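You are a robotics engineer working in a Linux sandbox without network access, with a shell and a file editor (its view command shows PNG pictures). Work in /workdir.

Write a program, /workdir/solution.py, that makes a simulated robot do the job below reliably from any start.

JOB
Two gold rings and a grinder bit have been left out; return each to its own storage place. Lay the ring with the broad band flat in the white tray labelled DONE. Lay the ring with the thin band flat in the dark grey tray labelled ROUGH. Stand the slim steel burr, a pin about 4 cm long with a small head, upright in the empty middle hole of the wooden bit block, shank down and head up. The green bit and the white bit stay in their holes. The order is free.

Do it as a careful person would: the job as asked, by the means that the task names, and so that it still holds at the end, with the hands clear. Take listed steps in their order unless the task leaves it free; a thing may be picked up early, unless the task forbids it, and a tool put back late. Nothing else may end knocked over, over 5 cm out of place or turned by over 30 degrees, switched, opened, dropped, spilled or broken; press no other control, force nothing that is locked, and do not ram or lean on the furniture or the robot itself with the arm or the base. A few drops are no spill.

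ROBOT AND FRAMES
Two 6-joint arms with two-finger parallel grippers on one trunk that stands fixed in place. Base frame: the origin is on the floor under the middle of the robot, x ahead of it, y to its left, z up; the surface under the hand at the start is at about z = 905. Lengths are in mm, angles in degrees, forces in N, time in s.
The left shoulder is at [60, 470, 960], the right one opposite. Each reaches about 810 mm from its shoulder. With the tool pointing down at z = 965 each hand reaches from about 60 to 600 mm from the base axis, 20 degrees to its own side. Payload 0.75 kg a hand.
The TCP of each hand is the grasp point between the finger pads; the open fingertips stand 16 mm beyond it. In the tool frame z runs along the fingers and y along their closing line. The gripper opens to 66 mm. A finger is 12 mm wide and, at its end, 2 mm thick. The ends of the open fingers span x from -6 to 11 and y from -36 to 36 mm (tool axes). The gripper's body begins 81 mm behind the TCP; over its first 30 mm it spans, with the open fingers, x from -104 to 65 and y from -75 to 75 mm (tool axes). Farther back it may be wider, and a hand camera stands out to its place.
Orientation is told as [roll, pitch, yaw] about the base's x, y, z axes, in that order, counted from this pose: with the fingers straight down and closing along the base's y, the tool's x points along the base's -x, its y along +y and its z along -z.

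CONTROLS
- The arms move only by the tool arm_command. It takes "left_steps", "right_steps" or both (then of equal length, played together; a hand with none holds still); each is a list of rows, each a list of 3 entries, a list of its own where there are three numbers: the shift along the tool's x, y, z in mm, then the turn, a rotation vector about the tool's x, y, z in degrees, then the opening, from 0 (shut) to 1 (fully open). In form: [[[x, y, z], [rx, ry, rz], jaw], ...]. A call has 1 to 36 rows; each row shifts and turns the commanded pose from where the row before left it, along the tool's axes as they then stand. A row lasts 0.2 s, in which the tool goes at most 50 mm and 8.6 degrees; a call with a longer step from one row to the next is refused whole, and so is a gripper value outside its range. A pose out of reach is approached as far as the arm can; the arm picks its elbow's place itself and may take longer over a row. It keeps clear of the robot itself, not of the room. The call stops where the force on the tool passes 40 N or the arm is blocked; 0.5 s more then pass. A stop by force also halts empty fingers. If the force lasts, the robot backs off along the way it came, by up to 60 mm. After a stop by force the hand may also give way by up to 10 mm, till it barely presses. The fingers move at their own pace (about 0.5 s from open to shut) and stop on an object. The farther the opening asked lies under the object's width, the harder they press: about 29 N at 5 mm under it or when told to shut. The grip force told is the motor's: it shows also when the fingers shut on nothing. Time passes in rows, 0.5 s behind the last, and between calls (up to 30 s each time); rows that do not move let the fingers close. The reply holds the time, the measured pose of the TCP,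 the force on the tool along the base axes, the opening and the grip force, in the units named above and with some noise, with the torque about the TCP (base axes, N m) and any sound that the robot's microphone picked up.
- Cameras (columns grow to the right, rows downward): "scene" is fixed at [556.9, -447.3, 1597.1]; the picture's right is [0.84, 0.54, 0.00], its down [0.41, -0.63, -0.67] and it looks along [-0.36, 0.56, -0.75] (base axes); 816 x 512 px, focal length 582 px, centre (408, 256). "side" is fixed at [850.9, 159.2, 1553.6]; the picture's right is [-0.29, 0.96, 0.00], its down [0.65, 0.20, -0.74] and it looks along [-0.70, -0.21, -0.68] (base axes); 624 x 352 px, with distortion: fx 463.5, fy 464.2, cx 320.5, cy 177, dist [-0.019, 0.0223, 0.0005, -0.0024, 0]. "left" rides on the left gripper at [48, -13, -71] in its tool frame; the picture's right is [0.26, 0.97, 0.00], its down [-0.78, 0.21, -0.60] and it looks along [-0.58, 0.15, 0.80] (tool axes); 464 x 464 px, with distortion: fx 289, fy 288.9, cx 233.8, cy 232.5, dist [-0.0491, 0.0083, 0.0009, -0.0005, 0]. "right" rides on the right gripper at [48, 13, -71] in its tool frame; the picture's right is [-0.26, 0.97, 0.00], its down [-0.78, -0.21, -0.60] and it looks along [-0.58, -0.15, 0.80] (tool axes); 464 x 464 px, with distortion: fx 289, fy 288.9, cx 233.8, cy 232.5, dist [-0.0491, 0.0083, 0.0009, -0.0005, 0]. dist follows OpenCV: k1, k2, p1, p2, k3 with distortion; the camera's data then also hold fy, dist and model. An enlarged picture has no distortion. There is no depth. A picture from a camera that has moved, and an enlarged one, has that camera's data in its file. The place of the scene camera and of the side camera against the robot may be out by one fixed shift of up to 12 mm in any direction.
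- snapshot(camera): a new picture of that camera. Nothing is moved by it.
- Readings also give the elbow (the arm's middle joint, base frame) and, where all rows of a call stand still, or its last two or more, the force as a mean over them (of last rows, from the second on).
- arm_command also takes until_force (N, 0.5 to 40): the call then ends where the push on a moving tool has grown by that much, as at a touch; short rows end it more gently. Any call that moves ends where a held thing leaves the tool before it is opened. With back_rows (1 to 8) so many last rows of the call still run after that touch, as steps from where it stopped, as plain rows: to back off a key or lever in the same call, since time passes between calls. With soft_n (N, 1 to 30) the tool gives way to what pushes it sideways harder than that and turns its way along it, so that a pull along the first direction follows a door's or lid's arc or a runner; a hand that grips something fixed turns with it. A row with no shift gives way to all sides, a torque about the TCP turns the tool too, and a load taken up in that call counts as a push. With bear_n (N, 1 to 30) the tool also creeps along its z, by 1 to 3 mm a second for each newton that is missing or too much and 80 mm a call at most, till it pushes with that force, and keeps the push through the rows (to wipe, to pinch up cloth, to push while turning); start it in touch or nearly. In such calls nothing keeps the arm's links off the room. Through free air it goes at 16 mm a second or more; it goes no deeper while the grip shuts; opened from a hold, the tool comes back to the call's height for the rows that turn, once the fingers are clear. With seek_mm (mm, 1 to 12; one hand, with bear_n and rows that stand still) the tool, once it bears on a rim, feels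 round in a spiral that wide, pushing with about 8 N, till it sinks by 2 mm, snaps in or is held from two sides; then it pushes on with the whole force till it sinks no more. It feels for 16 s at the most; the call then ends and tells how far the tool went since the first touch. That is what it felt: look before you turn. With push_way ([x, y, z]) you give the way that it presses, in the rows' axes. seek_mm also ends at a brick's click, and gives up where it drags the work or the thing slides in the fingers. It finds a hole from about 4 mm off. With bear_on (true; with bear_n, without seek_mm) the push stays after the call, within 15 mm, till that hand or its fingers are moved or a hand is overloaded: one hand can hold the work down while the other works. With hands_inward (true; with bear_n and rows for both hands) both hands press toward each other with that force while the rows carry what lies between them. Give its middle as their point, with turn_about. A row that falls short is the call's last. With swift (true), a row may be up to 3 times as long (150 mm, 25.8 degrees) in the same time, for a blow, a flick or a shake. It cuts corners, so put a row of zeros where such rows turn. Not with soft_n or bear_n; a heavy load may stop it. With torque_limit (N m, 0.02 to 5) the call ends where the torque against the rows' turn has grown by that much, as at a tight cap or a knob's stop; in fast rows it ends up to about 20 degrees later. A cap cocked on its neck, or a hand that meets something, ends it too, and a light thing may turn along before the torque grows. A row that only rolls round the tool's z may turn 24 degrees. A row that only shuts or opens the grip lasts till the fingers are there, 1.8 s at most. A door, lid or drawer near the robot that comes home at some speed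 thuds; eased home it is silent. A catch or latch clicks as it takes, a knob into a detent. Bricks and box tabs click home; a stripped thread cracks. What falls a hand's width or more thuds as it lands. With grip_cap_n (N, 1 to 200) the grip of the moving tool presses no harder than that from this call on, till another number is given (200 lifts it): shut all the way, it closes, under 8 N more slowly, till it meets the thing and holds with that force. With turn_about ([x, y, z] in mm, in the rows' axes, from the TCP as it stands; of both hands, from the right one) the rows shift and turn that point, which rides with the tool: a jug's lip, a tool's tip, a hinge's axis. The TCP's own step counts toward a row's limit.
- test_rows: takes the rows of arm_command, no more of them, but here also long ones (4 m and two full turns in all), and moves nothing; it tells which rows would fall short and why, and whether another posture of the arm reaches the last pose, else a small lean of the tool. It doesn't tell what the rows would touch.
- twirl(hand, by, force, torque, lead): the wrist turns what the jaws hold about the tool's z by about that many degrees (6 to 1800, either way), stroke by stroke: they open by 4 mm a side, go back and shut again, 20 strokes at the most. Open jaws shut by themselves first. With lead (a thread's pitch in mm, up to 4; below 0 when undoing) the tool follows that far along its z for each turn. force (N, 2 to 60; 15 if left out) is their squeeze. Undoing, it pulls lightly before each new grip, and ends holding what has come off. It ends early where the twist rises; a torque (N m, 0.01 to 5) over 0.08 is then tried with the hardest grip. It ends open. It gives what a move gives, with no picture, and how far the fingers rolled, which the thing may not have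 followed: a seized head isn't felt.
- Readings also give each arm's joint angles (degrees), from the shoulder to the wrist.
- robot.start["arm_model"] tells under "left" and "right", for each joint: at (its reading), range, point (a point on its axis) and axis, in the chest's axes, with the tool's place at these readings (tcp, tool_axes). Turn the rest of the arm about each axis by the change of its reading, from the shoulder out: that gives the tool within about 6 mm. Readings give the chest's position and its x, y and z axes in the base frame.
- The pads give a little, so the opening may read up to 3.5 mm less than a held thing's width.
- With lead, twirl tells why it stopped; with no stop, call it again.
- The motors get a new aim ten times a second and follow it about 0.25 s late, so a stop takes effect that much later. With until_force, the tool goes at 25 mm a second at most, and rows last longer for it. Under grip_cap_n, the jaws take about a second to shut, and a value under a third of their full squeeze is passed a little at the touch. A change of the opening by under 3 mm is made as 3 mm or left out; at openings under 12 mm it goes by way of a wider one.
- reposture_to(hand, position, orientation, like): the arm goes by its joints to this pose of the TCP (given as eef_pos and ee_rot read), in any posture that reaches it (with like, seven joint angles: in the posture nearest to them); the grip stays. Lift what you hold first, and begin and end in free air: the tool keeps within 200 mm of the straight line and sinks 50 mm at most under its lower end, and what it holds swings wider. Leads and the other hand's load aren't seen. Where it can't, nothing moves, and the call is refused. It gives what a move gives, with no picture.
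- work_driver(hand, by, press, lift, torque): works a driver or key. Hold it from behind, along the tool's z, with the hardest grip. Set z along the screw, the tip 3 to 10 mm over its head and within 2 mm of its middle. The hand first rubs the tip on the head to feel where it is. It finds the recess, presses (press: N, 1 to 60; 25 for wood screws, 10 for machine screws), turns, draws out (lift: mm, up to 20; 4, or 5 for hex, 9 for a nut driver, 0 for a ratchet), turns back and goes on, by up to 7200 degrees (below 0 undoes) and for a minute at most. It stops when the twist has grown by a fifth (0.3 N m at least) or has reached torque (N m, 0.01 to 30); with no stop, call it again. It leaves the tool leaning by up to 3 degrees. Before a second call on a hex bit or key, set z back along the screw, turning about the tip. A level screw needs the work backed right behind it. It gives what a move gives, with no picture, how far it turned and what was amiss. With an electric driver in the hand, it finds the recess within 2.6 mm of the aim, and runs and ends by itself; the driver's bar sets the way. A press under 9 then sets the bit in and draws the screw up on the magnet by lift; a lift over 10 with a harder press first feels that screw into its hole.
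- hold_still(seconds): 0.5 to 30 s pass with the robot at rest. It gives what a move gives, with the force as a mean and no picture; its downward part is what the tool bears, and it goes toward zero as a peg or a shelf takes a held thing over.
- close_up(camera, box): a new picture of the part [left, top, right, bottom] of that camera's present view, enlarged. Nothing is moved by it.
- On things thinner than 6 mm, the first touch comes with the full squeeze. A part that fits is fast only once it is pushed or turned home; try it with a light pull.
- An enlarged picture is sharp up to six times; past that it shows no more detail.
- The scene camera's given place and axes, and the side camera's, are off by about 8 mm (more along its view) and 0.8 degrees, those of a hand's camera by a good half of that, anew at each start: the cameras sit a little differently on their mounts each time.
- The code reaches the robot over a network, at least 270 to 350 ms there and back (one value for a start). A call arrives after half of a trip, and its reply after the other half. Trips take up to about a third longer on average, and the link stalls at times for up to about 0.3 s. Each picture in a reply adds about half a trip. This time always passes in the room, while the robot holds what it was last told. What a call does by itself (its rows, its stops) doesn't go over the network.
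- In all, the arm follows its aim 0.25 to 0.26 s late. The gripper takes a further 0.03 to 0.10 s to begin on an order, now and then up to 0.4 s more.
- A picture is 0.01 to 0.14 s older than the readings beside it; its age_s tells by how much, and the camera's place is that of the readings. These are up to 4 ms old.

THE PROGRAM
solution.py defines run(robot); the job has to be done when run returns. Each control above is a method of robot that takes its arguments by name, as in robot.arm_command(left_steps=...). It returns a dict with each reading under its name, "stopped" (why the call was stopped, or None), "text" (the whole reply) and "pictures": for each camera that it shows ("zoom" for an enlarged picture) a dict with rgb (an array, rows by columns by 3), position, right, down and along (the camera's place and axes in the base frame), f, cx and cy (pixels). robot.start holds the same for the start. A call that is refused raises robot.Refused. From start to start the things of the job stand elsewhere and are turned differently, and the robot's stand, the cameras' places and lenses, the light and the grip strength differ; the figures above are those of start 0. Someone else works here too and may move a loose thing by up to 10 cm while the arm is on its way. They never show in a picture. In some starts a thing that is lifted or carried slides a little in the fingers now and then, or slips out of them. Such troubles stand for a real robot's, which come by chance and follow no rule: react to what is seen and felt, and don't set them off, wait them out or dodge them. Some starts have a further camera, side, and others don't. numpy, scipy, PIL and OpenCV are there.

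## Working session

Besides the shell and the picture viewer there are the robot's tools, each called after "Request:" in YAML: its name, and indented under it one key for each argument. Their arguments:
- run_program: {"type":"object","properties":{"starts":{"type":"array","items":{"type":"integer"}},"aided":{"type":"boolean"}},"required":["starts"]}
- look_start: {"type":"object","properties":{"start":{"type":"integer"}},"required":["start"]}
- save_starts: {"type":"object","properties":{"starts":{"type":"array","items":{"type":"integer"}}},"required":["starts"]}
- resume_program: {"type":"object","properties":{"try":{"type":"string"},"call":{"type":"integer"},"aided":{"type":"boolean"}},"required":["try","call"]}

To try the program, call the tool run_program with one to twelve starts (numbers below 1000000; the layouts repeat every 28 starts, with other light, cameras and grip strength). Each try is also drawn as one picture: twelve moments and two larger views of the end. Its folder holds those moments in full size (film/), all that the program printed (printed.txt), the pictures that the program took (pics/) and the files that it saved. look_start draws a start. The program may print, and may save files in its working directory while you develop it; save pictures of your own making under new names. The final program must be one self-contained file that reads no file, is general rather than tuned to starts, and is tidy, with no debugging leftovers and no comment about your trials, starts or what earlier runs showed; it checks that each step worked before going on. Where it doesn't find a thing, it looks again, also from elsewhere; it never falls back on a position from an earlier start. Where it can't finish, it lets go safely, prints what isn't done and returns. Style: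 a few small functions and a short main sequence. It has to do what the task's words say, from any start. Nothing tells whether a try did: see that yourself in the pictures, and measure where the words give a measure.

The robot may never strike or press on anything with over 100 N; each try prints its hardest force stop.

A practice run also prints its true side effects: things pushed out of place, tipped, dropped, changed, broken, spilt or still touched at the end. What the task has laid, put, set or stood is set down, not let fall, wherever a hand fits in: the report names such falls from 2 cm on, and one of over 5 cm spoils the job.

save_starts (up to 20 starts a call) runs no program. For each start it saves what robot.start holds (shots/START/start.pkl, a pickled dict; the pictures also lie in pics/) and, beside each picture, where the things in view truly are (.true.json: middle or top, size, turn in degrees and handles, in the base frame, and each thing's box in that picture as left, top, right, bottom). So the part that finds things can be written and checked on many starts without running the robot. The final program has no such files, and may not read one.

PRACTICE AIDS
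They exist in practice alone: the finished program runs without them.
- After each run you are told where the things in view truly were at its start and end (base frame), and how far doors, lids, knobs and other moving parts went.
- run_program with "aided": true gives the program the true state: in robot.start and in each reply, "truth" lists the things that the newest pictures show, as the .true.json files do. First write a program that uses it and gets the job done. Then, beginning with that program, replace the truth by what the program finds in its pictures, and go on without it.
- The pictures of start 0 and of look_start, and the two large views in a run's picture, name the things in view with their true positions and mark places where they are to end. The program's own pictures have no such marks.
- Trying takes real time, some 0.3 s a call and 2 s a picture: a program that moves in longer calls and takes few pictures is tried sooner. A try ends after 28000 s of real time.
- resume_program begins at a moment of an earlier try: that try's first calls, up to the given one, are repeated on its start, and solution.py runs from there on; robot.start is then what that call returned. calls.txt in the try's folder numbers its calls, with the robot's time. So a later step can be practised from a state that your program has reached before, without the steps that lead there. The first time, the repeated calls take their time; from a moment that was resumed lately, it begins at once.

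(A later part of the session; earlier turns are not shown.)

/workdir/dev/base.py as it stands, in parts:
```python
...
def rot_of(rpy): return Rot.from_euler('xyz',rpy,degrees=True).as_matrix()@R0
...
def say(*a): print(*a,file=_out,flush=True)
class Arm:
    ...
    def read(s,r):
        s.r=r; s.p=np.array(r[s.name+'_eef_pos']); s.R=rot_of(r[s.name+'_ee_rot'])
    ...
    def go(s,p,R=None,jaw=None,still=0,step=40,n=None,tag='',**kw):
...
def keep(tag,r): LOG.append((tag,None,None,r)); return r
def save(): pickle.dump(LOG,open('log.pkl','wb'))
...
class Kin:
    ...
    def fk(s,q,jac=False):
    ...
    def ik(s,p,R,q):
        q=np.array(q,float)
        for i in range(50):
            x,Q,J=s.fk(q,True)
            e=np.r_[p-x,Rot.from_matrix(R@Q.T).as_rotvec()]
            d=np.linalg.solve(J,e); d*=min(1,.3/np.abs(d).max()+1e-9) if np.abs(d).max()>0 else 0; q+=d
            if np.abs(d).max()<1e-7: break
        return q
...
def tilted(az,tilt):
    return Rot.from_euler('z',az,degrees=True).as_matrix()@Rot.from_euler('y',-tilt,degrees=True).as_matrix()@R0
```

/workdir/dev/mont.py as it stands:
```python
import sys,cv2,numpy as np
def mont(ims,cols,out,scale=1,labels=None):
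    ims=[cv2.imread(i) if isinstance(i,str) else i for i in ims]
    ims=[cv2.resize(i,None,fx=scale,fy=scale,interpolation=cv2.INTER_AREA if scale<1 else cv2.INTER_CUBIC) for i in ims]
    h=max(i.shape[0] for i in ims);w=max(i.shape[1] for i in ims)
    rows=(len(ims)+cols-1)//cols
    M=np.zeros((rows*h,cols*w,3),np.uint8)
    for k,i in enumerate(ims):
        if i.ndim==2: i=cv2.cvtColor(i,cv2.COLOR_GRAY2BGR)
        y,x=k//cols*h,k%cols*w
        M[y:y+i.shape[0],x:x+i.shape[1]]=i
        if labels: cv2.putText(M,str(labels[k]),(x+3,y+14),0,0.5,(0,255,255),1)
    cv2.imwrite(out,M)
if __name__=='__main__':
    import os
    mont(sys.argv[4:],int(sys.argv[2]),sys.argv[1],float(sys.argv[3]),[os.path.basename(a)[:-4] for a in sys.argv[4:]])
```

```bash
cd /workdir; cat > dev/a4.py <<'E'
import sys,json; sys.path.insert(0,'dev')
from base import *
np.set_printoptions(linewidth=200,suppress=True,precision=0)
S=pickle.load(open('shots/0/start.pkl','rb'));K=Kin(S,'right')
def path(p,az,t,q=None):
    q=K.q0.copy() if q is None else q; p0,_=K.fk(K.q0)
    for s in np.linspace(0,1,12):
        R=tilted(az*s,t*s); q=K.ik(p0+(np.array(p)-R[:,2]*14-p0)*s,R,q)
    return np.degrees(q)
for b in [(339,-50),(389,-50),(339,-150),(389,-150),(420,20),(260,-200)]:
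    print('burr',b,[path([*b,907],0,t) for t in (-30,-37,-42)])
for b in [(285,-253),(366,-191),(414,-149),(496,-103),(513,-332)]:
    print('blk',b,'plane',np.degrees(np.arctan2(b[1]+470,b[0]-60)).round())
    for az in (-30,0,20,40,60,80,100,120): print('    ',az,path([*b,945],az,53))
E
python3 dev/a4.py
cat > dev/a5.py <<'E'
import sys,json; sys.path.insert(0,'dev')
from base import *
np.set_printoptions(linewidth=200,suppress=True,precision=1)
def projN(c,P):
    d=(P-c['position'])@np.array([c['right'],c['down'],c['along']]).T; x=d[...,0]/d[...,2]; y=d[...,1]/d[...,2]
    k=c.get('dist',np.zeros(5)); r2=x*x+y*y; g=1+k[0]*r2+k[1]*r2*r2
    xd=x*g+2*k[2]*x*y+k[3]*(r2+2*x*x); yd=y*g+k[2]*(r2+2*y*y)+2*k[3]*x*y
    return np.stack([c['cx']+c['f']*xd,c['cy']+c.get('fy',c['f'])*yd],-1)
ims=[]
for s in range(8):
    S=pickle.load(open(f'shots/{s}/start.pkl','rb'))
    for n in ('left','right'):
        c=S['pictures'][n]; p=np.array(S[n+'_eef_pos']);R=rot_of(S[n+'_ee_rot'])
        if s<2: print(n,R.T@(c['position']-p),c['f'],c['cx'],c['cy'],c['dist']*100)
        X,Y=np.meshgrid(np.arange(20,-20,-.25),np.arange(-50,50,.25),indexing='ij')
        uv=projN(c,np.stack([X,Y,X*0+16],-1)@R.T+p).astype(np.float32)-.5
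        im=cv2.remap(c['rgb'][...,::-1].copy(),uv[...,0],uv[...,1],cv2.INTER_CUBIC)
        for y in(-33,33): cv2.circle(im,(int((y+50)*4),int((20-6)*4)),2,(0,0,255),-1)
        ims.append(im)
from mont import mont
mont(ims,4,'out/m1.png')
E
python3 dev/a5.py
```

```text
burr (339, -50) [array([ 47.,  51.,  41.,  23., 108.,  51.]), array([ 46.,  58.,  31.,  29., 116.,  53.]), array([ 45.,  65.,  18.,  35., 124.,  57.])]
burr (389, -50) [array([ 44.,  65.,  13.,  23., 122.,  52.]), array([ 43.,  62.,  23.,  26., 121.,  50.]), array([ 42.,  70.,   9.,  32., 130.,  54.])]
burr (339, -150) [array([40., 33., 74., 19., 97., 38.]), array([ 38.,  38.,  69.,  22., 103.,  37.]), array([ 37.,  41.,  65.,  25., 108.,  38.])]
burr (389, -150) [array([ 36.,  42.,  58.,  18., 105.,  37.]), array([ 35.,  47.,  50.,  22., 112.,  38.]), array([ 34.,  52.,  45.,  25., 118.,  39.])]
burr (420, 20) [array([ 46.,  75.,  -4.,  22., 128.,  55.]), array([ 45.,  65.,  20.,  23., 121.,  49.]), array([ 44.,  73.,   6.,  28., 131.,  52.])]
burr (260, -200) [array([ 41.,  17., 101.,  19.,  86.,  36.]), array([39., 21., 98., 22., 92., 34.]), array([38., 24., 96., 25., 96., 33.])]
blk (285, -253) plane 44.0
     -30 [ 76.   3. 125. -52.  79. 129.]
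     0 [ 76. -12. 142. -66.  58. 118.]
     20 [ 68. -23. 152. -76.  37. 107.]
     40 [ 49. -30. 156. -77.   7.  82.]
     60 [  26.  -27.  154.   80.   27. -100.]
     80 [  14.  -17.  146.   71.   51. -114.]
     100 [  11.   -6.  136.   60.   67. -123.]
     120 [  13.    4.  123.   51.   80. -130.]
blk (366, -191) plane 42.0
     -30 [ 67.  16. 105. -55.  76. 119.]
     0 [ 64.   3. 125. -70.  50. 111.]
     20 [ 57.  -5. 135. -83.  29. 106.]
     40 [  44.   -9.  139. -130.    4.  133.]
     60 [  31.   -6.  136.   87.   23. -106.]
     80 [  22.    1.  128.   73.   45. -110.]
     100 [  18.   10.  116.   62.   64. -116.]
     120 [  19.   19.  101.   52.   80. -121.]
blk (414, -149) plane 42.0
     -30 [ 63.  26.  90. -55.  77. 113.]
     0 [ 60.  12. 112. -68.  48. 105.]
     20 [ 54.   5. 122. -79.  27. 100.]
     40 [  43.    2.  126. -106.    3.  108.]
     60 [ 33.   4. 123.  82.  22. -99.]
     80 [  25.   10.  114.   70.   44. -104.]
     100 [  22.   19.  101.   61.   64. -109.]
     120 [  22.   29.   85.   53.   82. -114.]
blk (496, -103) plane 40.0
     -30 [ 57.  42.  62. -54.  80.  99.]
     0 [ 54.  26.  90. -62.  47.  92.]
     20 [ 48.  19. 101. -66.  24.  82.]
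     40 [ 40.  17. 105.  -1.   6.   1.]
     60 [ 32.  19. 101.  66.  24. -82.]
     80 [ 26.  26.  90.  63.  47. -93.]
     100 [ 23.  35.  73.  57.  69. -98.]
     120 [  23.   50.   47.   52.   92. -100.]
blk (513, -332) plane 17.0
     -30 [ 36.  13. 110. -66.  53. 107.]
     0 [ 26.   3. 124. -83.  21.  99.]
     20 [  15.    1.  127.  103.    4. -106.]
     40 [   5.    5.  122.   79.   28. -101.]
     60 [  -2.   12.  112.   68.   49. -106.]
     80 [  -4.   21.   98.   58.   69. -111.]
     100 [  -4.   31.   81.   51.   87. -116.]
     120 [  -1.   42.   61.   45.  105. -120.]
left [ 48.6 -13.3 -71.1] 289.0 233.8 232.5 [-4.9  0.8  0.1 -0.1  0. ]
right [ 47.9  11.9 -71.1] 289.0 233.8 232.5 [-4.9  0.8  0.1 -0.1  0. ]
left [ 47.8 -13.  -71. ] 289.0 233.8 232.5 [-4.9  0.8  0.1 -0.1  0. ]
right [ 47.2  13.4 -71. ] 289.0 233.8 232.5 [-4.9  0.8  0.1 -0.1  0. ]
```

View /workdir/out/m1.png

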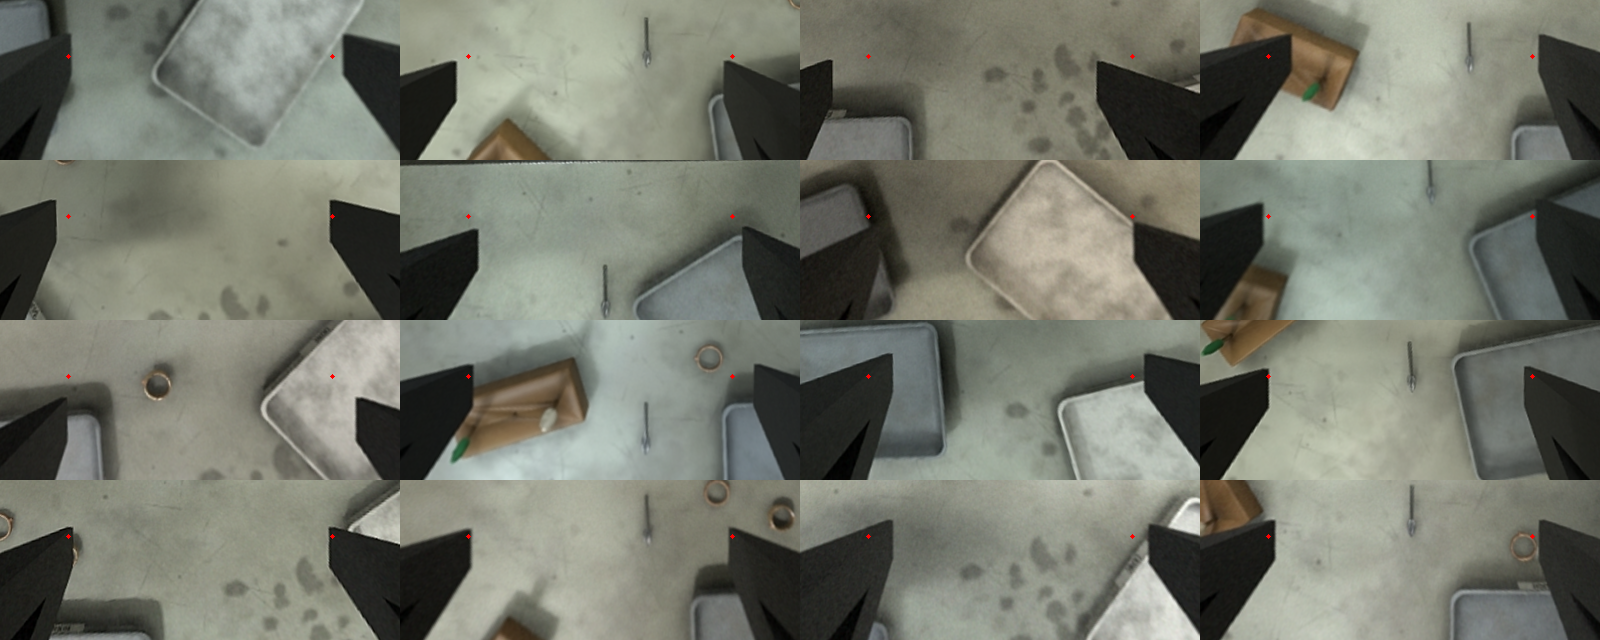

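```bash
cd /workdir; cat > dev/e4.py <<'E'
def run(robot):
    keep('start',robot.start)
    A=Arm(robot,'right');L=Arm(robot,'left')
    L.go([250,300,1100])
    A.go([330,-130,1020],tilted(0,0),jaw=0.2,still=3)
    L.go([330,200,1050],tilted(-90,45),still=3)
    L.go([330,190,1050],tilted(-90,70),still=3)
    def shot():
        c=keep('snap',robot.snapshot(camera='left'))['pictures']['left']
    shot()
    A.go([330,-130,1020],tilted(90,0),still=3); shot()
    A.go([330,-130,1020],tilted(45,0),still=3); shot()
    L.go([250,300,1100],tilted(0,0))
    A.go([330,-130,950],tilted(0,0),jaw=0.3,still=3)
    for i in range(8): A.go(A.cp+[0,0,-2],tag='down')
    A.go(A.cp+[0,0,-30],n=15,until_force=5,tag='until')
    for i in range(3): A.go(A.cp,tag='still',still=2)
    A.go(A.cp+[0,0,30],tag='up')
    A.go([330,-130,930],tag='to930')
    for i in range(14): A.go(A.cp+[0,0,-2],tag='down'); keep('z',robot.close_up(camera='right',box=[150,80,310,240])) if i%2 else None
    A.go(A.cp+[0,0,50],tag='up')
    r=A.go([600,0,1000],tag='far'); say(r['text'])
    A.go(A.cp+[-100,-100,0],tag='back')
    A.go(A.cp+[-100,-100,0],tag='back')
    save()
E
cat dev/base.py dev/e4.py > solution.py
```

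```text
(no output)
```

Request:
run_program:
  starts: [0]
  aided: true

```text
start 0: the program ran to its end; ended at 69 s after 50 calls; force stops 0; side effects: none; picture: runs/006_start0/film.png
truly, at the start (base frame, mm): broad cast ring middle [262.0, 132.0, 908.0], turned 68.0 degrees; white ring tray top [378.0, 236.0, 908.0], turned -33.0 degrees; rough ring middle [304.0, 18.0, 907.0], turned -85.0 degrees; grey ring tray top [414.0, 20.0, 908.0], turned -82.0 degrees; steel burr bit middle [339.0, -100.0, 908.0], turned 90.0 degrees; bit block middle hole top [443.0, -192.0, 915.0], turned -136.0 degrees; white ring tray middle [378.0, 236.0, 913.0], turned -33.0 degrees; white felt bob middle [421.0, -213.0, 935.0], turned -137.0 degrees; grey ring tray middle [414.0, 20.0, 913.0], turned -82.0 degrees; green rubber point middle [463.0, -171.0, 936.0], turned -136.0 degrees; wooden bit block middle [443.0, -192.0, 915.0], turned -136.0 degrees; wooden ring stick middle [518.0, 60.0, 916.0], turned 94.0 degrees; blow gun trigger middle [522.0, -213.0, 914.0], turned to -0.0 degrees (shut 0.0, open 14.0); yellow polishing cloth middle [602.0, 202.0, 906.0], its own corners [[690.0, 118.0, 906.0], [686.0, 285.0, 907.0], [519.0, 283.0, 908.0], [522.0, 117.0, 906.0]], 100% lying open; blue blow gun middle [546.0, -185.0, 914.0], turned 90.0 degrees; red rouge bar middle [600.0, -10.0, 916.0], turned 100.0 degrees
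truly, at the end (base frame, mm): broad cast ring middle [262.0, 132.0, 908.0], turned 68.0 degrees; white ring tray top [378.0, 236.0, 908.0], turned -33.0 degrees; rough ring middle [304.0, 18.0, 907.0], turned -85.0 degrees; grey ring tray top [414.0, 20.0, 908.0], turned -82.0 degrees; steel burr bit middle [339.0, -100.0, 908.0], turned 90.0 degrees; bit block middle hole top [443.0, -192.0, 915.0], turned -136.0 degrees; white felt bob middle [421.0, -213.0, 935.0], turned -137.0 degrees; wooden bit block middle [443.0, -192.0, 915.0], turned -136.0 degrees; green rubber point middle [463.0, -171.0, 936.0], turned -136.0 degrees; white ring tray middle [378.0, 236.0, 913.0], turned -33.0 degrees; blow gun trigger middle [522.0, -213.0, 914.0], turned to -0.0 degrees (shut 0.0, open 14.0); blue blow gun middle [546.0, -185.0, 914.0], turned 90.0 degrees; grey ring tray middle [414.0, 20.0, 913.0], turned -82.0 degrees; blue blow gun hose middle [618.0, -298.0, 910.0]; red air cock middle [558.0, -520.0, 967.0], turned to 90.0 degrees (shut 0.0, open 90.0); bench scale tare button middle [534.0, 525.0, 924.0], slid to -0.0 (shut 0.0, open 2.0)
truly, parts that move: blow gun trigger turns from 0 (shut) to 14 (open) degrees: -0 at the start, -0 to -0 on the way, -0 at the end; bench scale tare button slides from 0 (shut) to 2 (open) mm: -0 at the start, -0 to -0 on the way, -0 at the end; red air cock turns from 0 (shut) to 90 (open) degrees: 90 at the start, 90 to 90 on the way, 90 at the end
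```

```bash
cd /workdir; d=$(ls -d runs/*_start0 | tail -1); echo $d; cut -c1-170 $d/log.txt | grep -v '^left\|^chest\|^right'; python3 - <<E
import cv2,glob,numpy as np
f=sorted(glob.glob('$d/pics/*_left.png'))[1:]
ims=[cv2.rotate(cv2.imread(a),cv2.ROTATE_180) for a in f]
cv2.imwrite('out/m1.png',(np.hstack(ims)/255.)**.6*255)
E
```

```text
runs/006_start0
 left t 1.5 cmd [ 250.  300. 1100.] err [ 0.6 -2.1 -2.2] [0.2 0.4 0.1] F [7.5, -7.9, 7.2] op 65.9 0.1 None [] 1.6
 right t 3.6 cmd [ 330. -130. 1020.] err [-0.3 -0.8  7.1] [ 0.5 -0.3 -0.3] F [1.4, 2.0, 6.5] op 13.0 0.1 None [] 1.6
 left t 7.7 cmd [ 330.  200. 1050.] err [-4.2  2.3  0.8] [-0.2 -0.1  0.3] F [-10.9, 2.2, -4.3] op 65.9 0.0 None [] 4.1
 left t 10.0 cmd [ 330.  190. 1050.] err [-0.9  1.2  5.5] [-0.4 -0.7 -0.1] F [0.1, -1.8, 5.4] op 65.9 0.2 None [] 3.6
 right t 14.5 cmd [ 330. -130. 1020.] err [-0.3 -1.2  3.7] [ 0.2 -0.2 -0.4] F [1.1, -0.8, 2.8] op 13.0 0.0 None [] 4.3
 right t 17.8 cmd [ 330. -130. 1020.] err [-0.5 -0.5  3.6] [0.4 0.  0.2] F [-4.9, -6.0, -2.0] op 13.0 0.1 None [] 3.2
 left t 21.9 cmd [ 250.  300. 1100.] err [-3.  2.  2.] [-0.8 -0.6 -0.3] F [-7.0, 7.6, -9.4] op 65.9 0.1 None [] 3.4
 right t 24.6 cmd [ 330. -130.  950.] err [1.1 0.6 7.1] [ 0.5 -0.4  0. ] F [1.5, 1.5, 7.0] op 20.2 0.1 None [] 2.9
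down right t 25.7 cmd [ 330. -130.  948.] err [0.8 0.3 8.1] [ 0.5 -0.4  0. ] F [2.4, 2.3, 6.3] op 20.2 0.0 None [] 1.3
down right t 26.8 cmd [ 330. -130.  946.] err [0.8 0.7 7.5] [ 0.5 -0.4  0. ] F [1.4, 2.4, 5.6] op 20.2 0.0 None [] 1.1
down right t 27.8 cmd [ 330. -130.  944.] err [0.9 0.7 8.3] [ 0.5 -0.4  0. ] F [1.2, 2.1, 5.4] op 20.2 0.1 None [] 1.2
down right t 28.9 cmd [ 330. -130.  942.] err [0.4 0.1 7.5] [ 0.5 -0.3  0. ] F [1.6, 2.4, 6.7] op 20.2 0.0 None [] 1.6
down right t 30.0 cmd [ 330. -130.  940.] err [1.  0.5 7.1] [ 0.5 -0.4  0. ] F [2.2, 1.8, 6.1] op 20.2 0.0 None [] 1.0
down right t 31.1 cmd [ 330. -130.  938.] err [1.  0.9 7.3] [ 0.5 -0.4  0. ] F [1.8, 0.9, 6.3] op 20.2 0.0 None [] 1.2
down right t 32.2 cmd [ 330. -130.  936.] err [0.5 0.3 6.9] [ 0.5 -0.3  0. ] F [1.8, 2.3, 6.4] op 20.2 0.0 None [] 1.1
down right t 33.2 cmd [ 330. -130.  934.] err [0.9 0.7 7.7] [ 0.6 -0.4  0. ] F [2.0, 2.1, 6.0] op 20.2 0.0 None [] 1.0
until right t 36.6 cmd [ 330. -130.  904.] err [ 1.5  1.4 17.4] [ 0.6 -0.4  0. ] F [2.2, 2.5, 0.6] op 20.2 0.9 stopped in row 12 (right hand): the force on the tool chang
still right t 38.1 cmd [ 330. -130.  904.] err [ 0.  -0.1 17.7] [0.  0.1 0. ] F [-7.3, -8.5, -4.1] op 20.2 0.0 None [] 1.6
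still right t 39.5 cmd [ 330. -130.  904.] err [ 0.1  0.1 18. ] [0. 0. 0.] F [-6.5, -8.1, -3.6] op 20.2 0.1 None [] 1.5
still right t 41.0 cmd [ 330. -130.  904.] err [ 0.2  0.3 18.2] [0. 0. 0.] F [-5.4, -7.3, -2.6] op 20.2 0.0 None [] 1.7
up right t 42.1 cmd [ 330. -130.  934.] err [-0.8 -1.   2.1] [-1.3  1.2  0. ] F [1.4, -0.2, -9.4] op 20.2 0.2 None [] 1.0
to930 right t 43.1 cmd [ 330. -130.  930.] err [-0.6 -0.9  7.2] [-1.4  1.2  0. ] F [4.9, 6.6, -3.5] op 20.2 0.0 None [] 0.9
down right t 44.3 cmd [ 330. -130.  928.] err [-0.4 -0.1  9. ] [-1.1  1.   0. ] F [7.0, 8.2, -0.7] op 20.2 0.1 None [] 1.0
down right t 45.3 cmd [ 330. -130.  926.] err [ 0.5  0.7 11.6] [-0.8  0.7  0. ] F [9.9, 12.6, 1.2] op 20.2 0.1 None [] 1.0
down right t 47.0 cmd [ 330. -130.  924.] err [ 0.8  1.  13.1] [-0.6  0.6  0. ] F [10.0, 12.1, 2.3] op 20.2 0.1 None [] 1.1
down right t 48.2 cmd [ 330. -130.  922.] err [ 1.   1.3 14.7] [-0.5  0.5  0. ] F [8.2, 10.8, 2.8] op 20.2 0.0 None [] 1.4
down right t 49.8 cmd [ 330. -130.  920.] err [ 0.9  1.4 16.1] [-0.4  0.4  0. ] F [7.2, 10.1, 3.5] op 20.2 0.1 None [] 1.3
down right t 50.9 cmd [ 330. -130.  918.] err [ 0.6  0.7 16. ] [-0.4  0.4  0. ] F [7.4, 10.6, 2.5] op 20.2 0.1 None [] 1.0
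down right t 52.5 cmd [ 330. -130.  916.] err [ 1.1  1.2 17.5] [-0.2  0.3  0. ] F [6.4, 8.7, 3.2] op 20.2 0.2 None [] 1.4
down right t 53.6 cmd [ 330. -130.  914.] err [ 0.9  1.1 17.9] [-0.1  0.2  0. ] F [5.7, 7.2, 4.7] op 20.2 0.1 None [] 1.2
down right t 55.2 cmd [ 330. -130.  912.] err [ 0.5  0.5 18.2] [-0.1  0.2  0. ] F [5.4, 7.9, 2.7] op 20.2 0.1 None [] 1.5
down right t 56.3 cmd [ 330. -130.  910.] err [ 0.8  0.9 19.7] [0.  0.1 0. ] F [4.6, 7.2, 3.9] op 20.2 0.1 None [] 1.0
down right t 58.0 cmd [ 330. -130.  908.] err [ 0.4  0.6 20.1] [ 0.1  0.1 -0. ] F [3.8, 6.1, 4.8] op 20.2 0.0 None [] 1.1
down right t 59.0 cmd [ 330. -130.  906.] err [ 0.7  1.  21.8] [0.2 0.  0. ] F [3.1, 3.9, 4.0] op 20.2 0.0 None [] 1.3
down right t 60.6 cmd [ 330. -130.  904.] err [ 1.1  0.7 21.9] [ 0.3 -0.1  0. ] F [3.2, 5.0, 4.5] op 20.2 0.1 None [] 1.1
down right t 61.7 cmd [ 330. -130.  902.] err [ 1.4  1.1 23.6] [ 0.4 -0.2  0. ] F [1.1, 2.7, 4.6] op 20.2 0.0 None [] 0.9
up right t 63.5 cmd [ 330. -130.  952.] err [0.1 0.2 3.5] [-1.3  1.2  0. ] F [0.0, 0.9, -8.8] op 20.2 0.1 None [] 1.4
far right t 65.4 cmd [ 600.    0. 1000.] err [-1.494e+02 -7.000e+01  1.000e-01] [ 0.7 -0.5 -0.1] F [-5.3, -5.4, 0.1] op 20.2 0.1 None [] 1.7
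clock: 65.4
back right t 67.4 cmd [ 500. -100. 1000.] err [-146.2  -71.2  -15.9] [-0.8  1.  -0.2] F [12.5, 11.5, 2.0] op 20.2 0.0 None [] 1.6
back right t 69.0 cmd [ 400. -200. 1000.] err [-144.8  -70.   -10.5] [-0.3  0.5  0. ] F [9.6, 8.5, 3.5] op 20.2 0.0 None [] 2.1[ WARN:0@0.066] global loadsave.cpp:1063 imwrite_ Unsupported depth image for selected encoder is fallbacked to CV_8U.
```

View /workdir/out/m1.png

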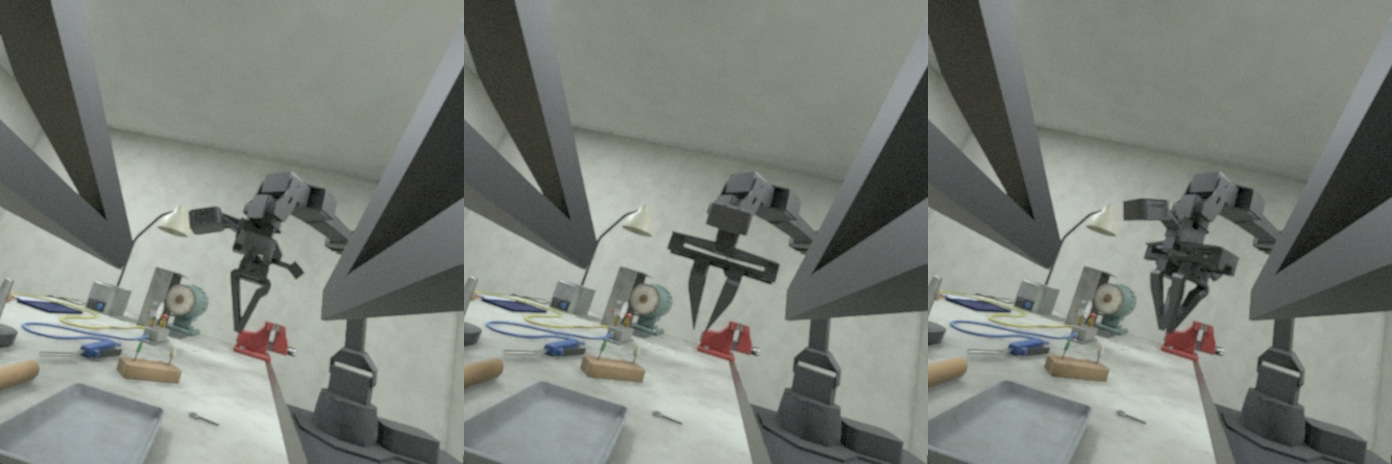

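```bash
cd /workdir; cat > dev/a6.py <<'E'
import sys,json; sys.path.insert(0,'dev')
from base import *
exec(open('dev/a5.py').read().split('ims=[]')[0].split('precision=1)')[1])
L=pickle.load(open('runs/006_start0/log.pkl','rb'))
ims=[];k=0
for tag,cp,cR,r in L:
    if cp is not None: last=r
    if tag=='snap' and k<2:
        c=r['pictures']['left'];p=np.array(last['right_eef_pos']);R=rot_of(last['right_ee_rot'])
        Z,U=np.meshgrid(np.arange(-220,50,1/3),np.arange(-150,150,1/3),indexing='ij')
        P=np.stack([U,U*0,Z] if k==0 else [U*0,U,Z],-1)
        uv=projN(c,P@R.T+p).astype(np.float32)-.5
        im=cv2.remap(c['rgb'][...,::-1].copy(),uv[...,0],uv[...,1],cv2.INTER_CUBIC)
        im=((im/255.)**.7*255).astype(np.uint8)
        for g in range(0,900,60): im[:,g]=(0,255,255);
        for g in range(0,810,60): im[g]=(0,255,255)
        ims.append(im);k+=1
cv2.imwrite('out/m1.png',np.hstack(ims))
E
python3 dev/a6.py
```

```text
(no output)
```

View /workdir/out/m1.png

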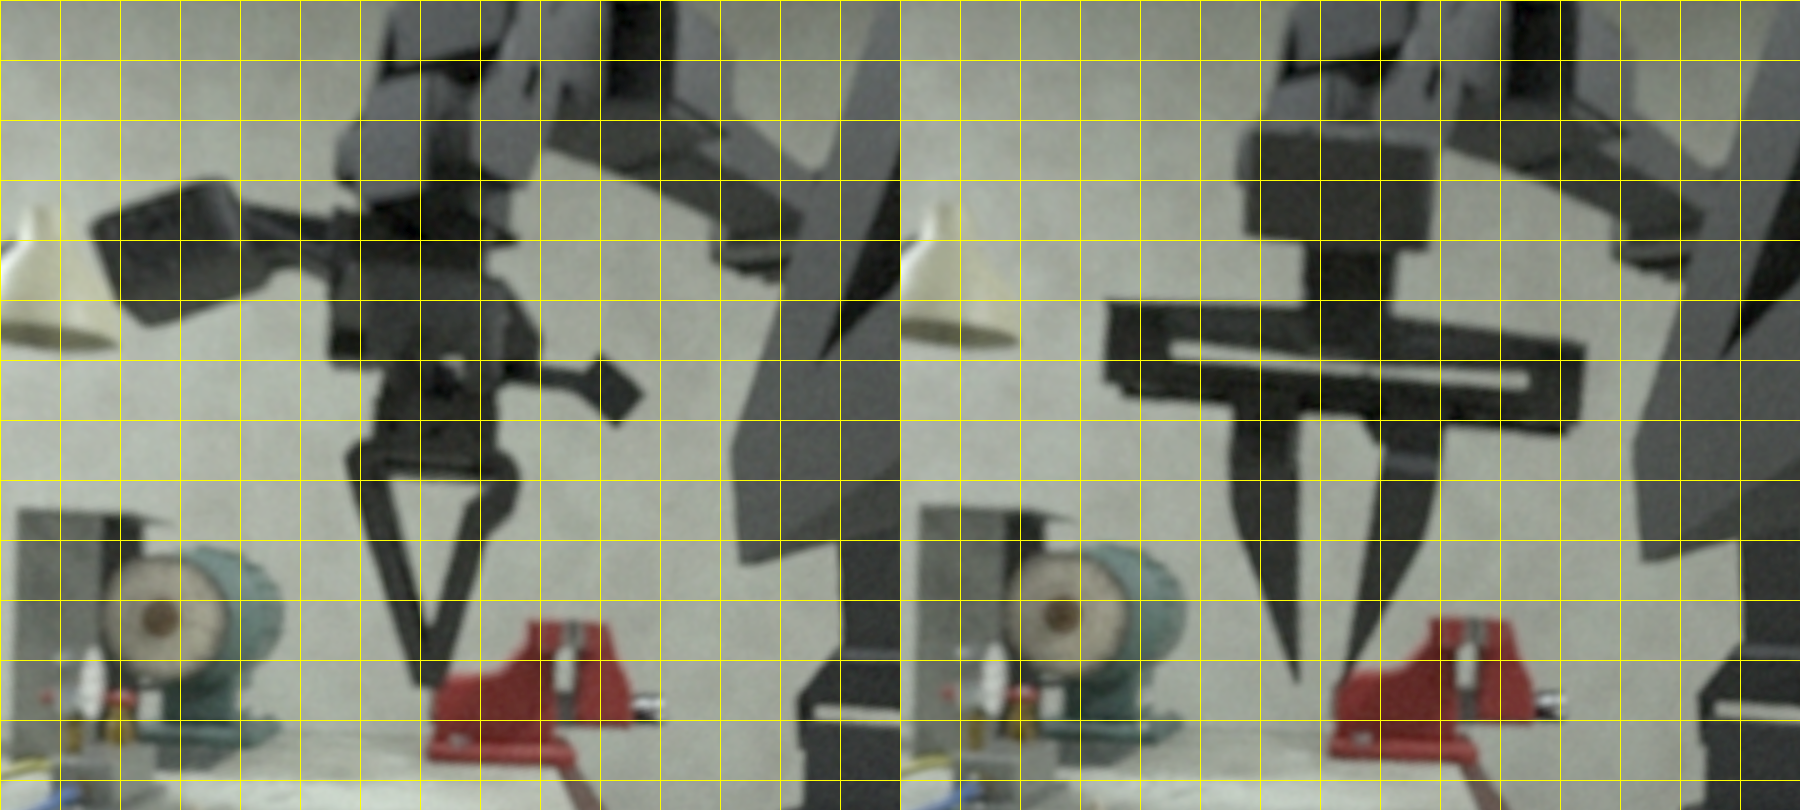

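```bash
cd /workdir; cat > dev/core.py <<'E'
import itertools

import cv2
import numpy as np
from scipy.optimize import least_squares
from scipy.spatial.transform import Rotation

BENCH = 905.0                        # height of the bench top
UP = np.array([0.0, 0.0, 1.0])
DOWN_POSE = np.diag([-1.0, 1.0, -1.0])
TIP = np.array([2.5, 0.0, 16.0])     # middle of the fingers' ends, tool frame
TIP_HALF = 5.0                       # half the width of a finger's end
FULL_OPEN = 66.0
JOINTS = [0, 1, 3, 4, 5, 6]          # the readings' entries that are real joints
FRICTION = np.radians([0.22, 0.80, 0.48, 0, 0, 0])   # how far a joint trails its command


class Trouble(Exception):
    """A step did not work out."""


# ---------------------------------------------------------------- geometry

def unit(v):
    return v / np.linalg.norm(v, axis=-1, keepdims=True)


def turn(vector):
    """Rotation matrix of a rotation vector in degrees."""
    return cv2.Rodrigues(np.radians(np.asarray(vector, float)))[0]


def turn_of(matrix):
    return Rotation.from_matrix(matrix).as_rotvec(degrees=True)


def way(heading):
    return np.array([np.cos(np.radians(heading)), np.sin(np.radians(heading)), 0.0])


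def heading_of(v):
    return np.degrees(np.arctan2(v[1], v[0]))


def wrap(angle, period=360.0):
    return (angle + period / 2) % period - period / 2


def at_height(point, height):
    return np.array([point[0], point[1], BENCH + height])


def tool_axes(heading, lean=0.0):
    """The fingers lean from straight down toward the heading; the camera is on their rear side."""
    return turn(heading * UP) @ turn([0, -lean, 0]) @ DOWN_POSE


def grid(us, vs):
    return np.stack(np.meshgrid(us, vs, indexing="ij"), -1)


class View:
    """A picture with its camera; `hidden` holds convex bodies (corner lists) that block it."""

    def __init__(self, picture, place, axes, hidden=()):
        self.rgb, self.place, self.axes = picture["rgb"], place, axes
        self.focal = np.array([picture["f"], picture.get("fy", picture["f"])])
        self.centre = np.array([picture["cx"], picture["cy"]])
        self.k1, self.k2 = picture.get("dist", [0, 0])[:2]
        self.free = np.ones(self.rgb.shape[:2], np.uint8)
        for corners in hidden:
            outline = np.clip(self.pixels(corners, False), -2e4, 2e4).astype(np.int32)
            cv2.fillConvexPoly(self.free, cv2.convexHull(outline), 0)

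    def lens(self, xy):
        r2 = np.minimum((xy ** 2).sum(-1, keepdims=True), 2.0)
        return 1 + self.k1 * r2 + self.k2 * r2 ** 2

    def pixels(self, points, distort=True):
        d = (points - self.place) @ self.axes
        xy = d[..., :2] / np.maximum(d[..., 2:], 1.0)
        return self.centre + self.focal * xy * (self.lens(xy) if distort else 1)

    def rays(self, pixels):
        seen = xy = (pixels - self.centre) / self.focal
        for _ in range(4):
            xy = seen / self.lens(xy)
        return unit(np.concatenate([xy, np.ones_like(xy[..., :1])], -1) @ self.axes.T)

    def sample(self, points):
        """Colours at a grid of points, and which of them are in sight."""
        uv = (self.pixels(points) - 0.5).astype(np.float32)
        rgb = cv2.remap(self.rgb.astype(np.float32), uv, None, cv2.INTER_LINEAR, borderMode=cv2.BORDER_REPLICATE)
        return rgb, cv2.remap(self.free, uv, None, cv2.INTER_NEAREST) > 0


class Plan:
    """A view redrawn from above at one height: rows run along x, columns along y."""

    def __init__(self, view, middle, half, step):
        half = np.broadcast_to(half, 2)
        self.step, self.origin = step, np.array([middle[0] - half[0], middle[1] - half[1], middle[2]])
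        self.points = self.point(grid(*[np.arange(int(2 * h / step) + 1) for h in half]))
        self.rgb, self.seen = view.sample(self.points)
        self.log = np.log(self.rgb + 8)

    def point(self, index):
        index = np.asarray(index, float)
        return self.origin + np.concatenate([index * self.step, 0 * index[..., :1]], -1)


def hit(place, rays, z):
    return place + rays * (z - place[..., 2:]) / rays[..., 2:]


def blur(image, sigma):
    return cv2.GaussianBlur(np.asarray(image, np.float32), (0, 0), sigma)


def shrink(mask, radius):
    return cv2.erode(mask.astype(np.uint8), np.ones((2 * radius + 1,) * 2, np.uint8)) > 0


def peak(scores):
    """Sub-pixel index and value of a map's highest point."""
    index = np.array(np.unravel_index(np.argmax(scores), scores.shape))
    top, fine = scores[tuple(index)], index.astype(float)
    for axis, step in enumerate(np.eye(scores.ndim, dtype=int)):
        if 0 < index[axis] < scores.shape[axis] - 1:
            low, high = scores[tuple(index - step)], scores[tuple(index + step)]
            fine[axis] += 0.5 * (high - low) / max(2 * top - low - high, 1e-9)
    return fine, top


# ---------------------------------------------------------------- the arms

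class Chain:
    """Kinematics of one arm in the frame of its readings."""

    def __init__(self, start, name):
        model, chest = start["arm_model"][name], np.array(start["chest position"])
        self.home = np.radians(np.array(model["at"])[JOINTS])
        self.limits = np.radians(np.array(model["range"])[JOINTS])
        self.points = np.array(model["point"])[JOINTS] + chest
        self.axes = unit(np.array(model["axis"])[JOINTS])
        self.tcp = np.array(model["tcp"]) + chest
        self.tool = Rotation.from_matrix(np.array(model["tool_axes"]).T).as_matrix()

    def pose(self, joints):
        """TCP, tool axes and Jacobian."""
        rot, shift, axes, points = np.eye(3), np.zeros(3), [], []
        for axis, point, angle in zip(self.axes, self.points, joints - self.home):
            axes.append(rot @ axis)
            points.append(rot @ point + shift)
            rot = rot @ cv2.Rodrigues(axis * angle)[0]
            shift = points[-1] - rot @ point
        tcp, axes = rot @ self.tcp + shift, np.array(axes)
        return tcp, rot @ self.tool, np.vstack([np.cross(axes, tcp - np.array(points)).T, axes.T])

    def solve(self, tcp, axes, joints):
        """The posture nearest to `joints` that has this pose, or None."""
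        for _ in range(25):
            now, now_axes, jacobian = self.pose(joints)
            error = np.r_[tcp - now, np.radians(turn_of(axes @ now_axes.T))]
            if np.abs(error * [1, 1, 1, 300, 300, 300]).max() < 0.01:
                return joints
            step = np.linalg.lstsq(jacobian, error, rcond=None)[0]
            joints = joints + step / max(1.0, np.abs(step).max() / 0.3)
        return None

    def easy(self, joints):
        """Is the posture well inside the ranges, with neither elbow nor wrist straight?"""
        if joints is None:
            return False
        room = np.minimum(joints - self.limits[:, 0], self.limits[:, 1] - joints)
        return np.degrees(room).min() > 4 and np.degrees(joints[[2, 4]]).min() > 18


class Hand:
    """One arm with its camera. Places are those of the fingertips, corrected by the calibration."""

    def __init__(self, robot, name):
        self.robot, self.name, self.side = robot, name, 1 if name == "left" else -1
        self.chain = Chain(robot.start, name)
        self.shoulder = self.chain.points[1]
        self.bias, self.offset = np.eye(3), np.zeros(3)
        self.jaw, self.trim = FULL_OPEN, np.zeros(6)
        self.read(robot.start)
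        self.commanded = self.tcp, self.read_axes
        camera = robot.start["pictures"][name]
        self.picture = camera
        self.given_mount = self.read_axes.T @ (camera["position"] - self.tcp)
        self.mount = self.given_mount
        self.mount_axes = self.read_axes.T @ camera_axes(camera)

    def read(self, reply):
        self.tcp = np.array(reply[self.name + "_eef_pos"])
        self.read_axes = Rotation.from_euler("xyz", reply[self.name + "_ee_rot"], degrees=True).as_matrix() @ DOWN_POSE
        self.joints = np.radians(np.array(reply[self.name + "_joint angles"])[JOINTS])
        self.opening = reply[self.name + "_opening"]

    @property
    def axes(self):
        return self.bias @ self.read_axes

    @property
    def tip(self):
        return self.tcp + self.offset + self.axes @ TIP

    def posture(self, tip, axes, near):
        return self.chain.solve(tip - self.offset - axes @ TIP, self.bias.T @ axes, near)

    def send(self, postures, jaw=None):
        self.jaw = self.jaw if jaw is None else jaw
        rows = []
        for joints in postures:
            (before, before_axes), self.commanded = self.commanded, self.chain.pose(joints)[:2]
            rows.append([(before_axes.T @ (self.commanded[0] - before)).tolist(),
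                         turn_of(before_axes.T @ self.commanded[1]).tolist(), self.jaw / FULL_OPEN])
        self.play(rows)

    def play(self, rows):
        for first in range(0, len(rows), 36):
            reply = self.robot.arm_command(**{self.name + "_steps": rows[first:first + 36]})
            self.read(reply)
            if reply["stopped"]:
                self.commanded = self.tcp, self.read_axes
                raise Trouble(f"the {self.name} arm stopped: {reply['stopped']}")

    def move(self, tip, axes=None, jaw=None, pace=30.0):
        """A straight move, each joint being led by what its friction makes it trail."""
        axes = self.goal_axes if axes is None else axes
        swing = turn_of(axes @ self.axes.T)
        count = int(max(np.linalg.norm(tip - self.tip) / pace, np.linalg.norm(swing) / 5.5)) + 1
        path = [self.joints]
        for part in np.linspace(0, 1, count + 1)[1:]:
            path.append(self.posture(self.tip + part * (tip - self.tip), turn(part * swing) @ self.axes, path[-1]))
            if path[-1] is None:
                raise Trouble(f"the {self.name} arm does not reach {tip.round()}")
        led = [now + np.clip(10 * (now - before), -FRICTION, FRICTION) for before, now in zip(path, path[1:])]
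        self.goal_axes, self.trim = axes, np.zeros(6)
        self.send(led + [led[-1], path[-1]], jaw)

    def nudge(self, tip):
        """One step of fine positioning: lean on the first three joints, then let them rest."""
        wrist = self.posture(tip, self.goal_axes, self.joints)
        now = self.chain.solve(self.tcp, self.read_axes, self.joints)
        if wrist is None or now is None:
            raise Trouble(f"the {self.name} arm does not reach {tip.round()}")
        step = np.r_[np.linalg.solve(self.chain.pose(now)[2][:3, :3], tip - self.tip), 0, 0, 0]
        rest = np.r_[now[:3], wrist[3:]] + step + self.trim
        led = rest + np.clip(12 * step, -FRICTION, FRICTION)
        self.trim = np.clip(self.trim + np.clip(step, -FRICTION / 12, FRICTION / 12), -FRICTION / 2, FRICTION / 2)
        self.send([led, led, led, rest])

    def settle(self, tip, within, tries=8):
        for _ in range(tries):
            if np.linalg.norm(tip - self.tip) < within:
                break
            self.nudge(tip)

    def grip(self, opening):
        self.jaw = opening
        self.play([[[0, 0, 0], [0, 0, 0], opening / FULL_OPEN]] * 3)

    def view_of(self, picture):
        """The picture with its camera placed by the calibration and the fingers masked."""
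        read_axes = camera_axes(picture) @ self.mount_axes.T
        tcp = picture["position"] - read_axes @ self.given_mount + self.offset
        axes = self.bias @ read_axes
        fingers = [tcp + (TIP + finger(self.opening, side, 1.0)) @ axes.T for side in (-1, 1)]
        view = View(picture, tcp + axes @ self.mount, axes @ self.mount_axes, fingers)
        view.tcp, view.tool = tcp, axes
        return view

    def look(self, point=None, half=None):
        """A whole picture, or a close-up that shows `half` mm to each side of the point."""
        if point is None:
            return self.view_of(self.robot.snapshot(camera=self.name)["pictures"][self.name])
        place = self.tcp + self.offset + self.axes @ self.mount
        whole = View(self.picture, place, self.axes @ self.mount_axes)
        size = np.array(whole.rgb.shape[1::-1])
        reach = np.clip(half * whole.focal[0] / ((point - place) @ whole.axes[:, 2]), size.min() / 12, size.min() / 2)
        middle = np.clip(whole.pixels(point), reach, size - reach)
        box = np.r_[middle - reach, middle + reach].round().astype(int).tolist()
        return self.view_of(self.robot.close_up(camera=self.name, box=box)["pictures"]["zoom"])


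def camera_axes(picture):
    return Rotation.from_matrix(np.array([picture["right"], picture["down"], picture["along"]]).T).as_matrix()


def finger(opening, side, margin=0.0):
    """Corners of one finger, from the fingertips' middle, in tool axes."""
    return np.array([[x * (half + margin), side * (opening / 2 + y), z]
                     for half, thick, z in ((TIP_HALF, 2, margin), (27, 24, -62))
                     for x in (-1, 1) for y in (-margin, thick + margin)])


# ---------------------------------------------------------------- calibration

def fingertip_rays(hand, view):
    """Rays, in tool axes, to the inner near corners of the two open fingertips."""
    flat = grid(np.arange(-25, 25, 0.1), np.arange(-55, 55, 0.1))
    points = np.concatenate([flat, np.full_like(flat[..., :1], TIP[2])], -1)
    grey = view.sample(view.tcp + points @ view.tool.T)[0].mean(-1)
    rays = []
    for side in (-1, 1):
        black = np.median(grey[:60, ::-side][:, :30])
        dark = grey < black + 0.35 * (np.median(grey[300:]) - black)
        labels = cv2.connectedComponents(dark.astype(np.uint8))[1]
        own = labels == np.bincount(labels[:60, ::-side][:, :30].ravel()).argmax()
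        own &= dark & (side * flat[..., 1] > 15)
        if not own.any():
            return None
        corner = points[own][np.argmax(points[own] @ [1, -0.6 * side, 0])]
        rays.append(unit(corner - hand.mount))
    return rays


def calibrate_mount(hand, views):
    """Place the camera in the tool frame by where it sees the fingertips."""
    corners = [TIP + [TIP_HALF, side * hand.opening / 2, 0] for side in (-1, 1)]
    mounts = []
    for rays in filter(None, (fingertip_rays(hand, view) for view in views)):
        across = [np.eye(3) - np.outer(ray, ray) for ray in rays]
        mounts.append(np.linalg.solve(sum(across), sum(a @ c for a, c in zip(across, corners))))
    return np.array(mounts)


def texture(view):
    """The bench's fine pattern, seen from above, and where that is valid."""
    plan = Plan(view, [400, 0, BENCH], (200, 500), 1.0)
    grey = plan.log.mean(-1)
    near = np.linalg.norm(plan.points - view.place, axis=-1) < 1.5 * (view.place[2] - BENCH)
    valid = shrink(plan.seen & near & (grey > np.median(grey[plan.seen & near]) - 0.7), 3)
    fine = blur(grey, 1.2) - blur(grey * valid, 7) / (blur(valid, 7) + 1e-3)
    return plan, np.clip(fine, -0.04, 0.04) * valid, valid


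def matches(first, second, half=18, reach=22):
    """Pairs of plan points at which two textures show the same patch."""
    (plan, one, valid), (_, two, valid_two) = first, second
    both, edge, pairs = valid & valid_two, half + reach, []
    for i, j in itertools.product(*[range(edge, n - edge, 12) for n in one.shape]):
        patch = np.s_[i - half:i + half, j - half:j + half]
        if both[patch].mean() > 0.85:
            index, score = peak(cv2.matchTemplate(two[i - edge:i + edge, j - edge:j + edge], one[patch], cv2.TM_CCOEFF_NORMED))
            if score > 0.55:
                pairs.append([plan.point([i, j]), plan.point(index - reach + [i, j])])
    return np.array(pairs).reshape(-1, 2, 3)


def calibrate_bias(hand, views):
    """Find the tilt and height error of the readings: the bench must look alike from all places."""
    textures = [texture(view) for view in views]
    links = [(i, j, matches(textures[i], textures[j])) for i, j in itertools.combinations(range(len(views)), 2)]

    def errors(x):
        each, gaps = x[4:].reshape(-1, 6), []

        def on_bench(k, points):
            view, rot = views[k], turn(x[:3] + each[k, :3])
            place = view.tcp + rot @ (view.place - view.tcp) + each[k, 3:] + x[3] * UP
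            return hit(place, (points - view.place) @ rot.T, BENCH)[:, :2]

        for i, j, pairs in links:
            gap = (on_bench(i, pairs[:, 0]) - on_bench(j, pairs[:, 1])).ravel()
            gaps.append(np.sign(gap) * np.sqrt(np.log1p((gap / 0.6) ** 2)))
        return np.r_[np.concatenate(gaps), x[:4] / [4, 4, 4, 8], (each / [0.2, 0.2, 0.2, 0.6, 0.6, 0.6]).ravel()]

    fit = least_squares(errors, np.zeros(4 + 6 * len(views)))
    hand.bias, hand.offset = turn(fit.x[:3]) @ hand.bias, hand.offset + fit.x[3] * UP
    return fit, [len(l[2]) for l in links]
E
cat > dev/spy.py <<'E'


import pickle as _pickle, time as _time, traceback as _tb
_out = open("log.txt", "w")
_KEPT = []
np.set_printoptions(precision=2, suppress=True, linewidth=200)
def say(*a):
    print(*a, file=_out, flush=True)
class Spy:
    def __init__(s, robot):
        s.robot, s.start, s.Refused, s.n, s.truth = robot, robot.start, robot.Refused, 0, robot.start.get("truth")
    def __getattr__(s, name):
        f = getattr(s.robot, name)
        def call(**kw):
            r = f(**kw); s.n += 1
            s.truth = r.get("truth", s.truth)
            if r.get("stopped"): say("   STOP", r["stopped"])
            if "sound" in r["text"] or "hear" in r["text"] or "short" in r["text"]: say("   NOTE", [l for l in r["text"].split("\n") if "sound" in l or "hear" in l or "short" in l])
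            return r
        return call
def true_things(things):
    T = {}
    for t in things or []:
        if "centre" in t or t["name"] not in T: T[t["name"]] = t
    return T
def keep(tag, view, **more):
    d = dict(view.__dict__); d["rgb"] = cv2.imencode(".png", view.rgb)[1]; d["free"] = cv2.imencode(".png", view.free)[1]
    _KEPT.append((tag, d, more))
    return view
_run = run
def run(robot):
    t = _time.time()
    try:
        _run(Spy(robot))
    except Exception:
        say(_tb.format_exc()); print(_tb.format_exc()[-600:])
    say("real time", round(_time.time() - t), "cpu", round(_time.process_time()))
    _pickle.dump(_KEPT, open("views.pkl", "wb"))
E
cat > dev/e5.py <<'E'
def run(robot):
    T=true_things(robot.truth)
    H={n:Hand(robot,n) for n in ('left','right')}
    for h in H.values(): h.move(np.array([260,380*h.side,1075.]),tool_axes(0))
    for h in H.values():
        views=[]
        for x,y in [(250,280),(250,70),(380,150),(380,320)]:
            g=np.array([x,y*h.side,1075.]); h.move(g,tool_axes(0)); say('move err',h.tip-g)
            views.append(h.look())
            keep('raw',views[-1],hand=h.name,mount=h.mount,opening=h.opening)
        m=calibrate_mount(h,views); say(h.name,'mounts',m-h.given_mount)
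        h.mount=np.median(m,0)
        def again(v):
            w=View.__new__(View); w.__dict__=dict(v.__dict__); w.place=v.tcp+v.tool@h.mount; return w
        fit,n=calibrate_bias(h,[again(v) for v in views]); say(fit.x[:4],n,fit.x[4:].reshape(-1,6))
        for x,y in [(380,320),(380,150),(250,70),(250,280)]:
            g=np.array([x,y*h.side,1075.]); h.move(g,tool_axes(0))
            v=keep('survey',h.look(),hand=h.name,truth=T)
            for n,half in [('broad cast ring',25),('rough ring',25),('steel burr bit',35),('wooden bit block',70)]:
                P=np.array(T[n]['centre']); u=v.pixels(P)
                if u.min()>20 and u.max()<444 and v.free[int(u[1]),int(u[0])] and np.linalg.norm(P-v.place)<400: keep('far '+n,h.look(P,half),hand=h.name,truth=T)
        for n in (['broad cast ring'] if h.side>0 else ['rough ring','steel burr bit']):
            P=np.array(T[n]['centre'])
            hd=heading_of(P-h.shoulder)
            try:
                h.move(at_height(P,75),tool_axes(hd,10)); keep('hover '+n,h.look(P,35),hand=h.name,truth=T)
                g=at_height(P,30); h.move(g,tool_axes(hd,0)); say('move err',h.tip-g)
                for i in range(6): h.nudge(g); say('  nudge',h.tip-g,np.degrees(h.trim[:3]))
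                keep('near '+n,h.look(P,30),hand=h.name,truth=T)
                h.move(at_height(P,75),tool_axes(hd,10))
            except Trouble as e: say(e)
        h.move(np.array([260,380*h.side,1075.]),tool_axes(0))
E
cat dev/core.py dev/e5.py dev/spy.py > solution.py
```

```text
(no output)
```

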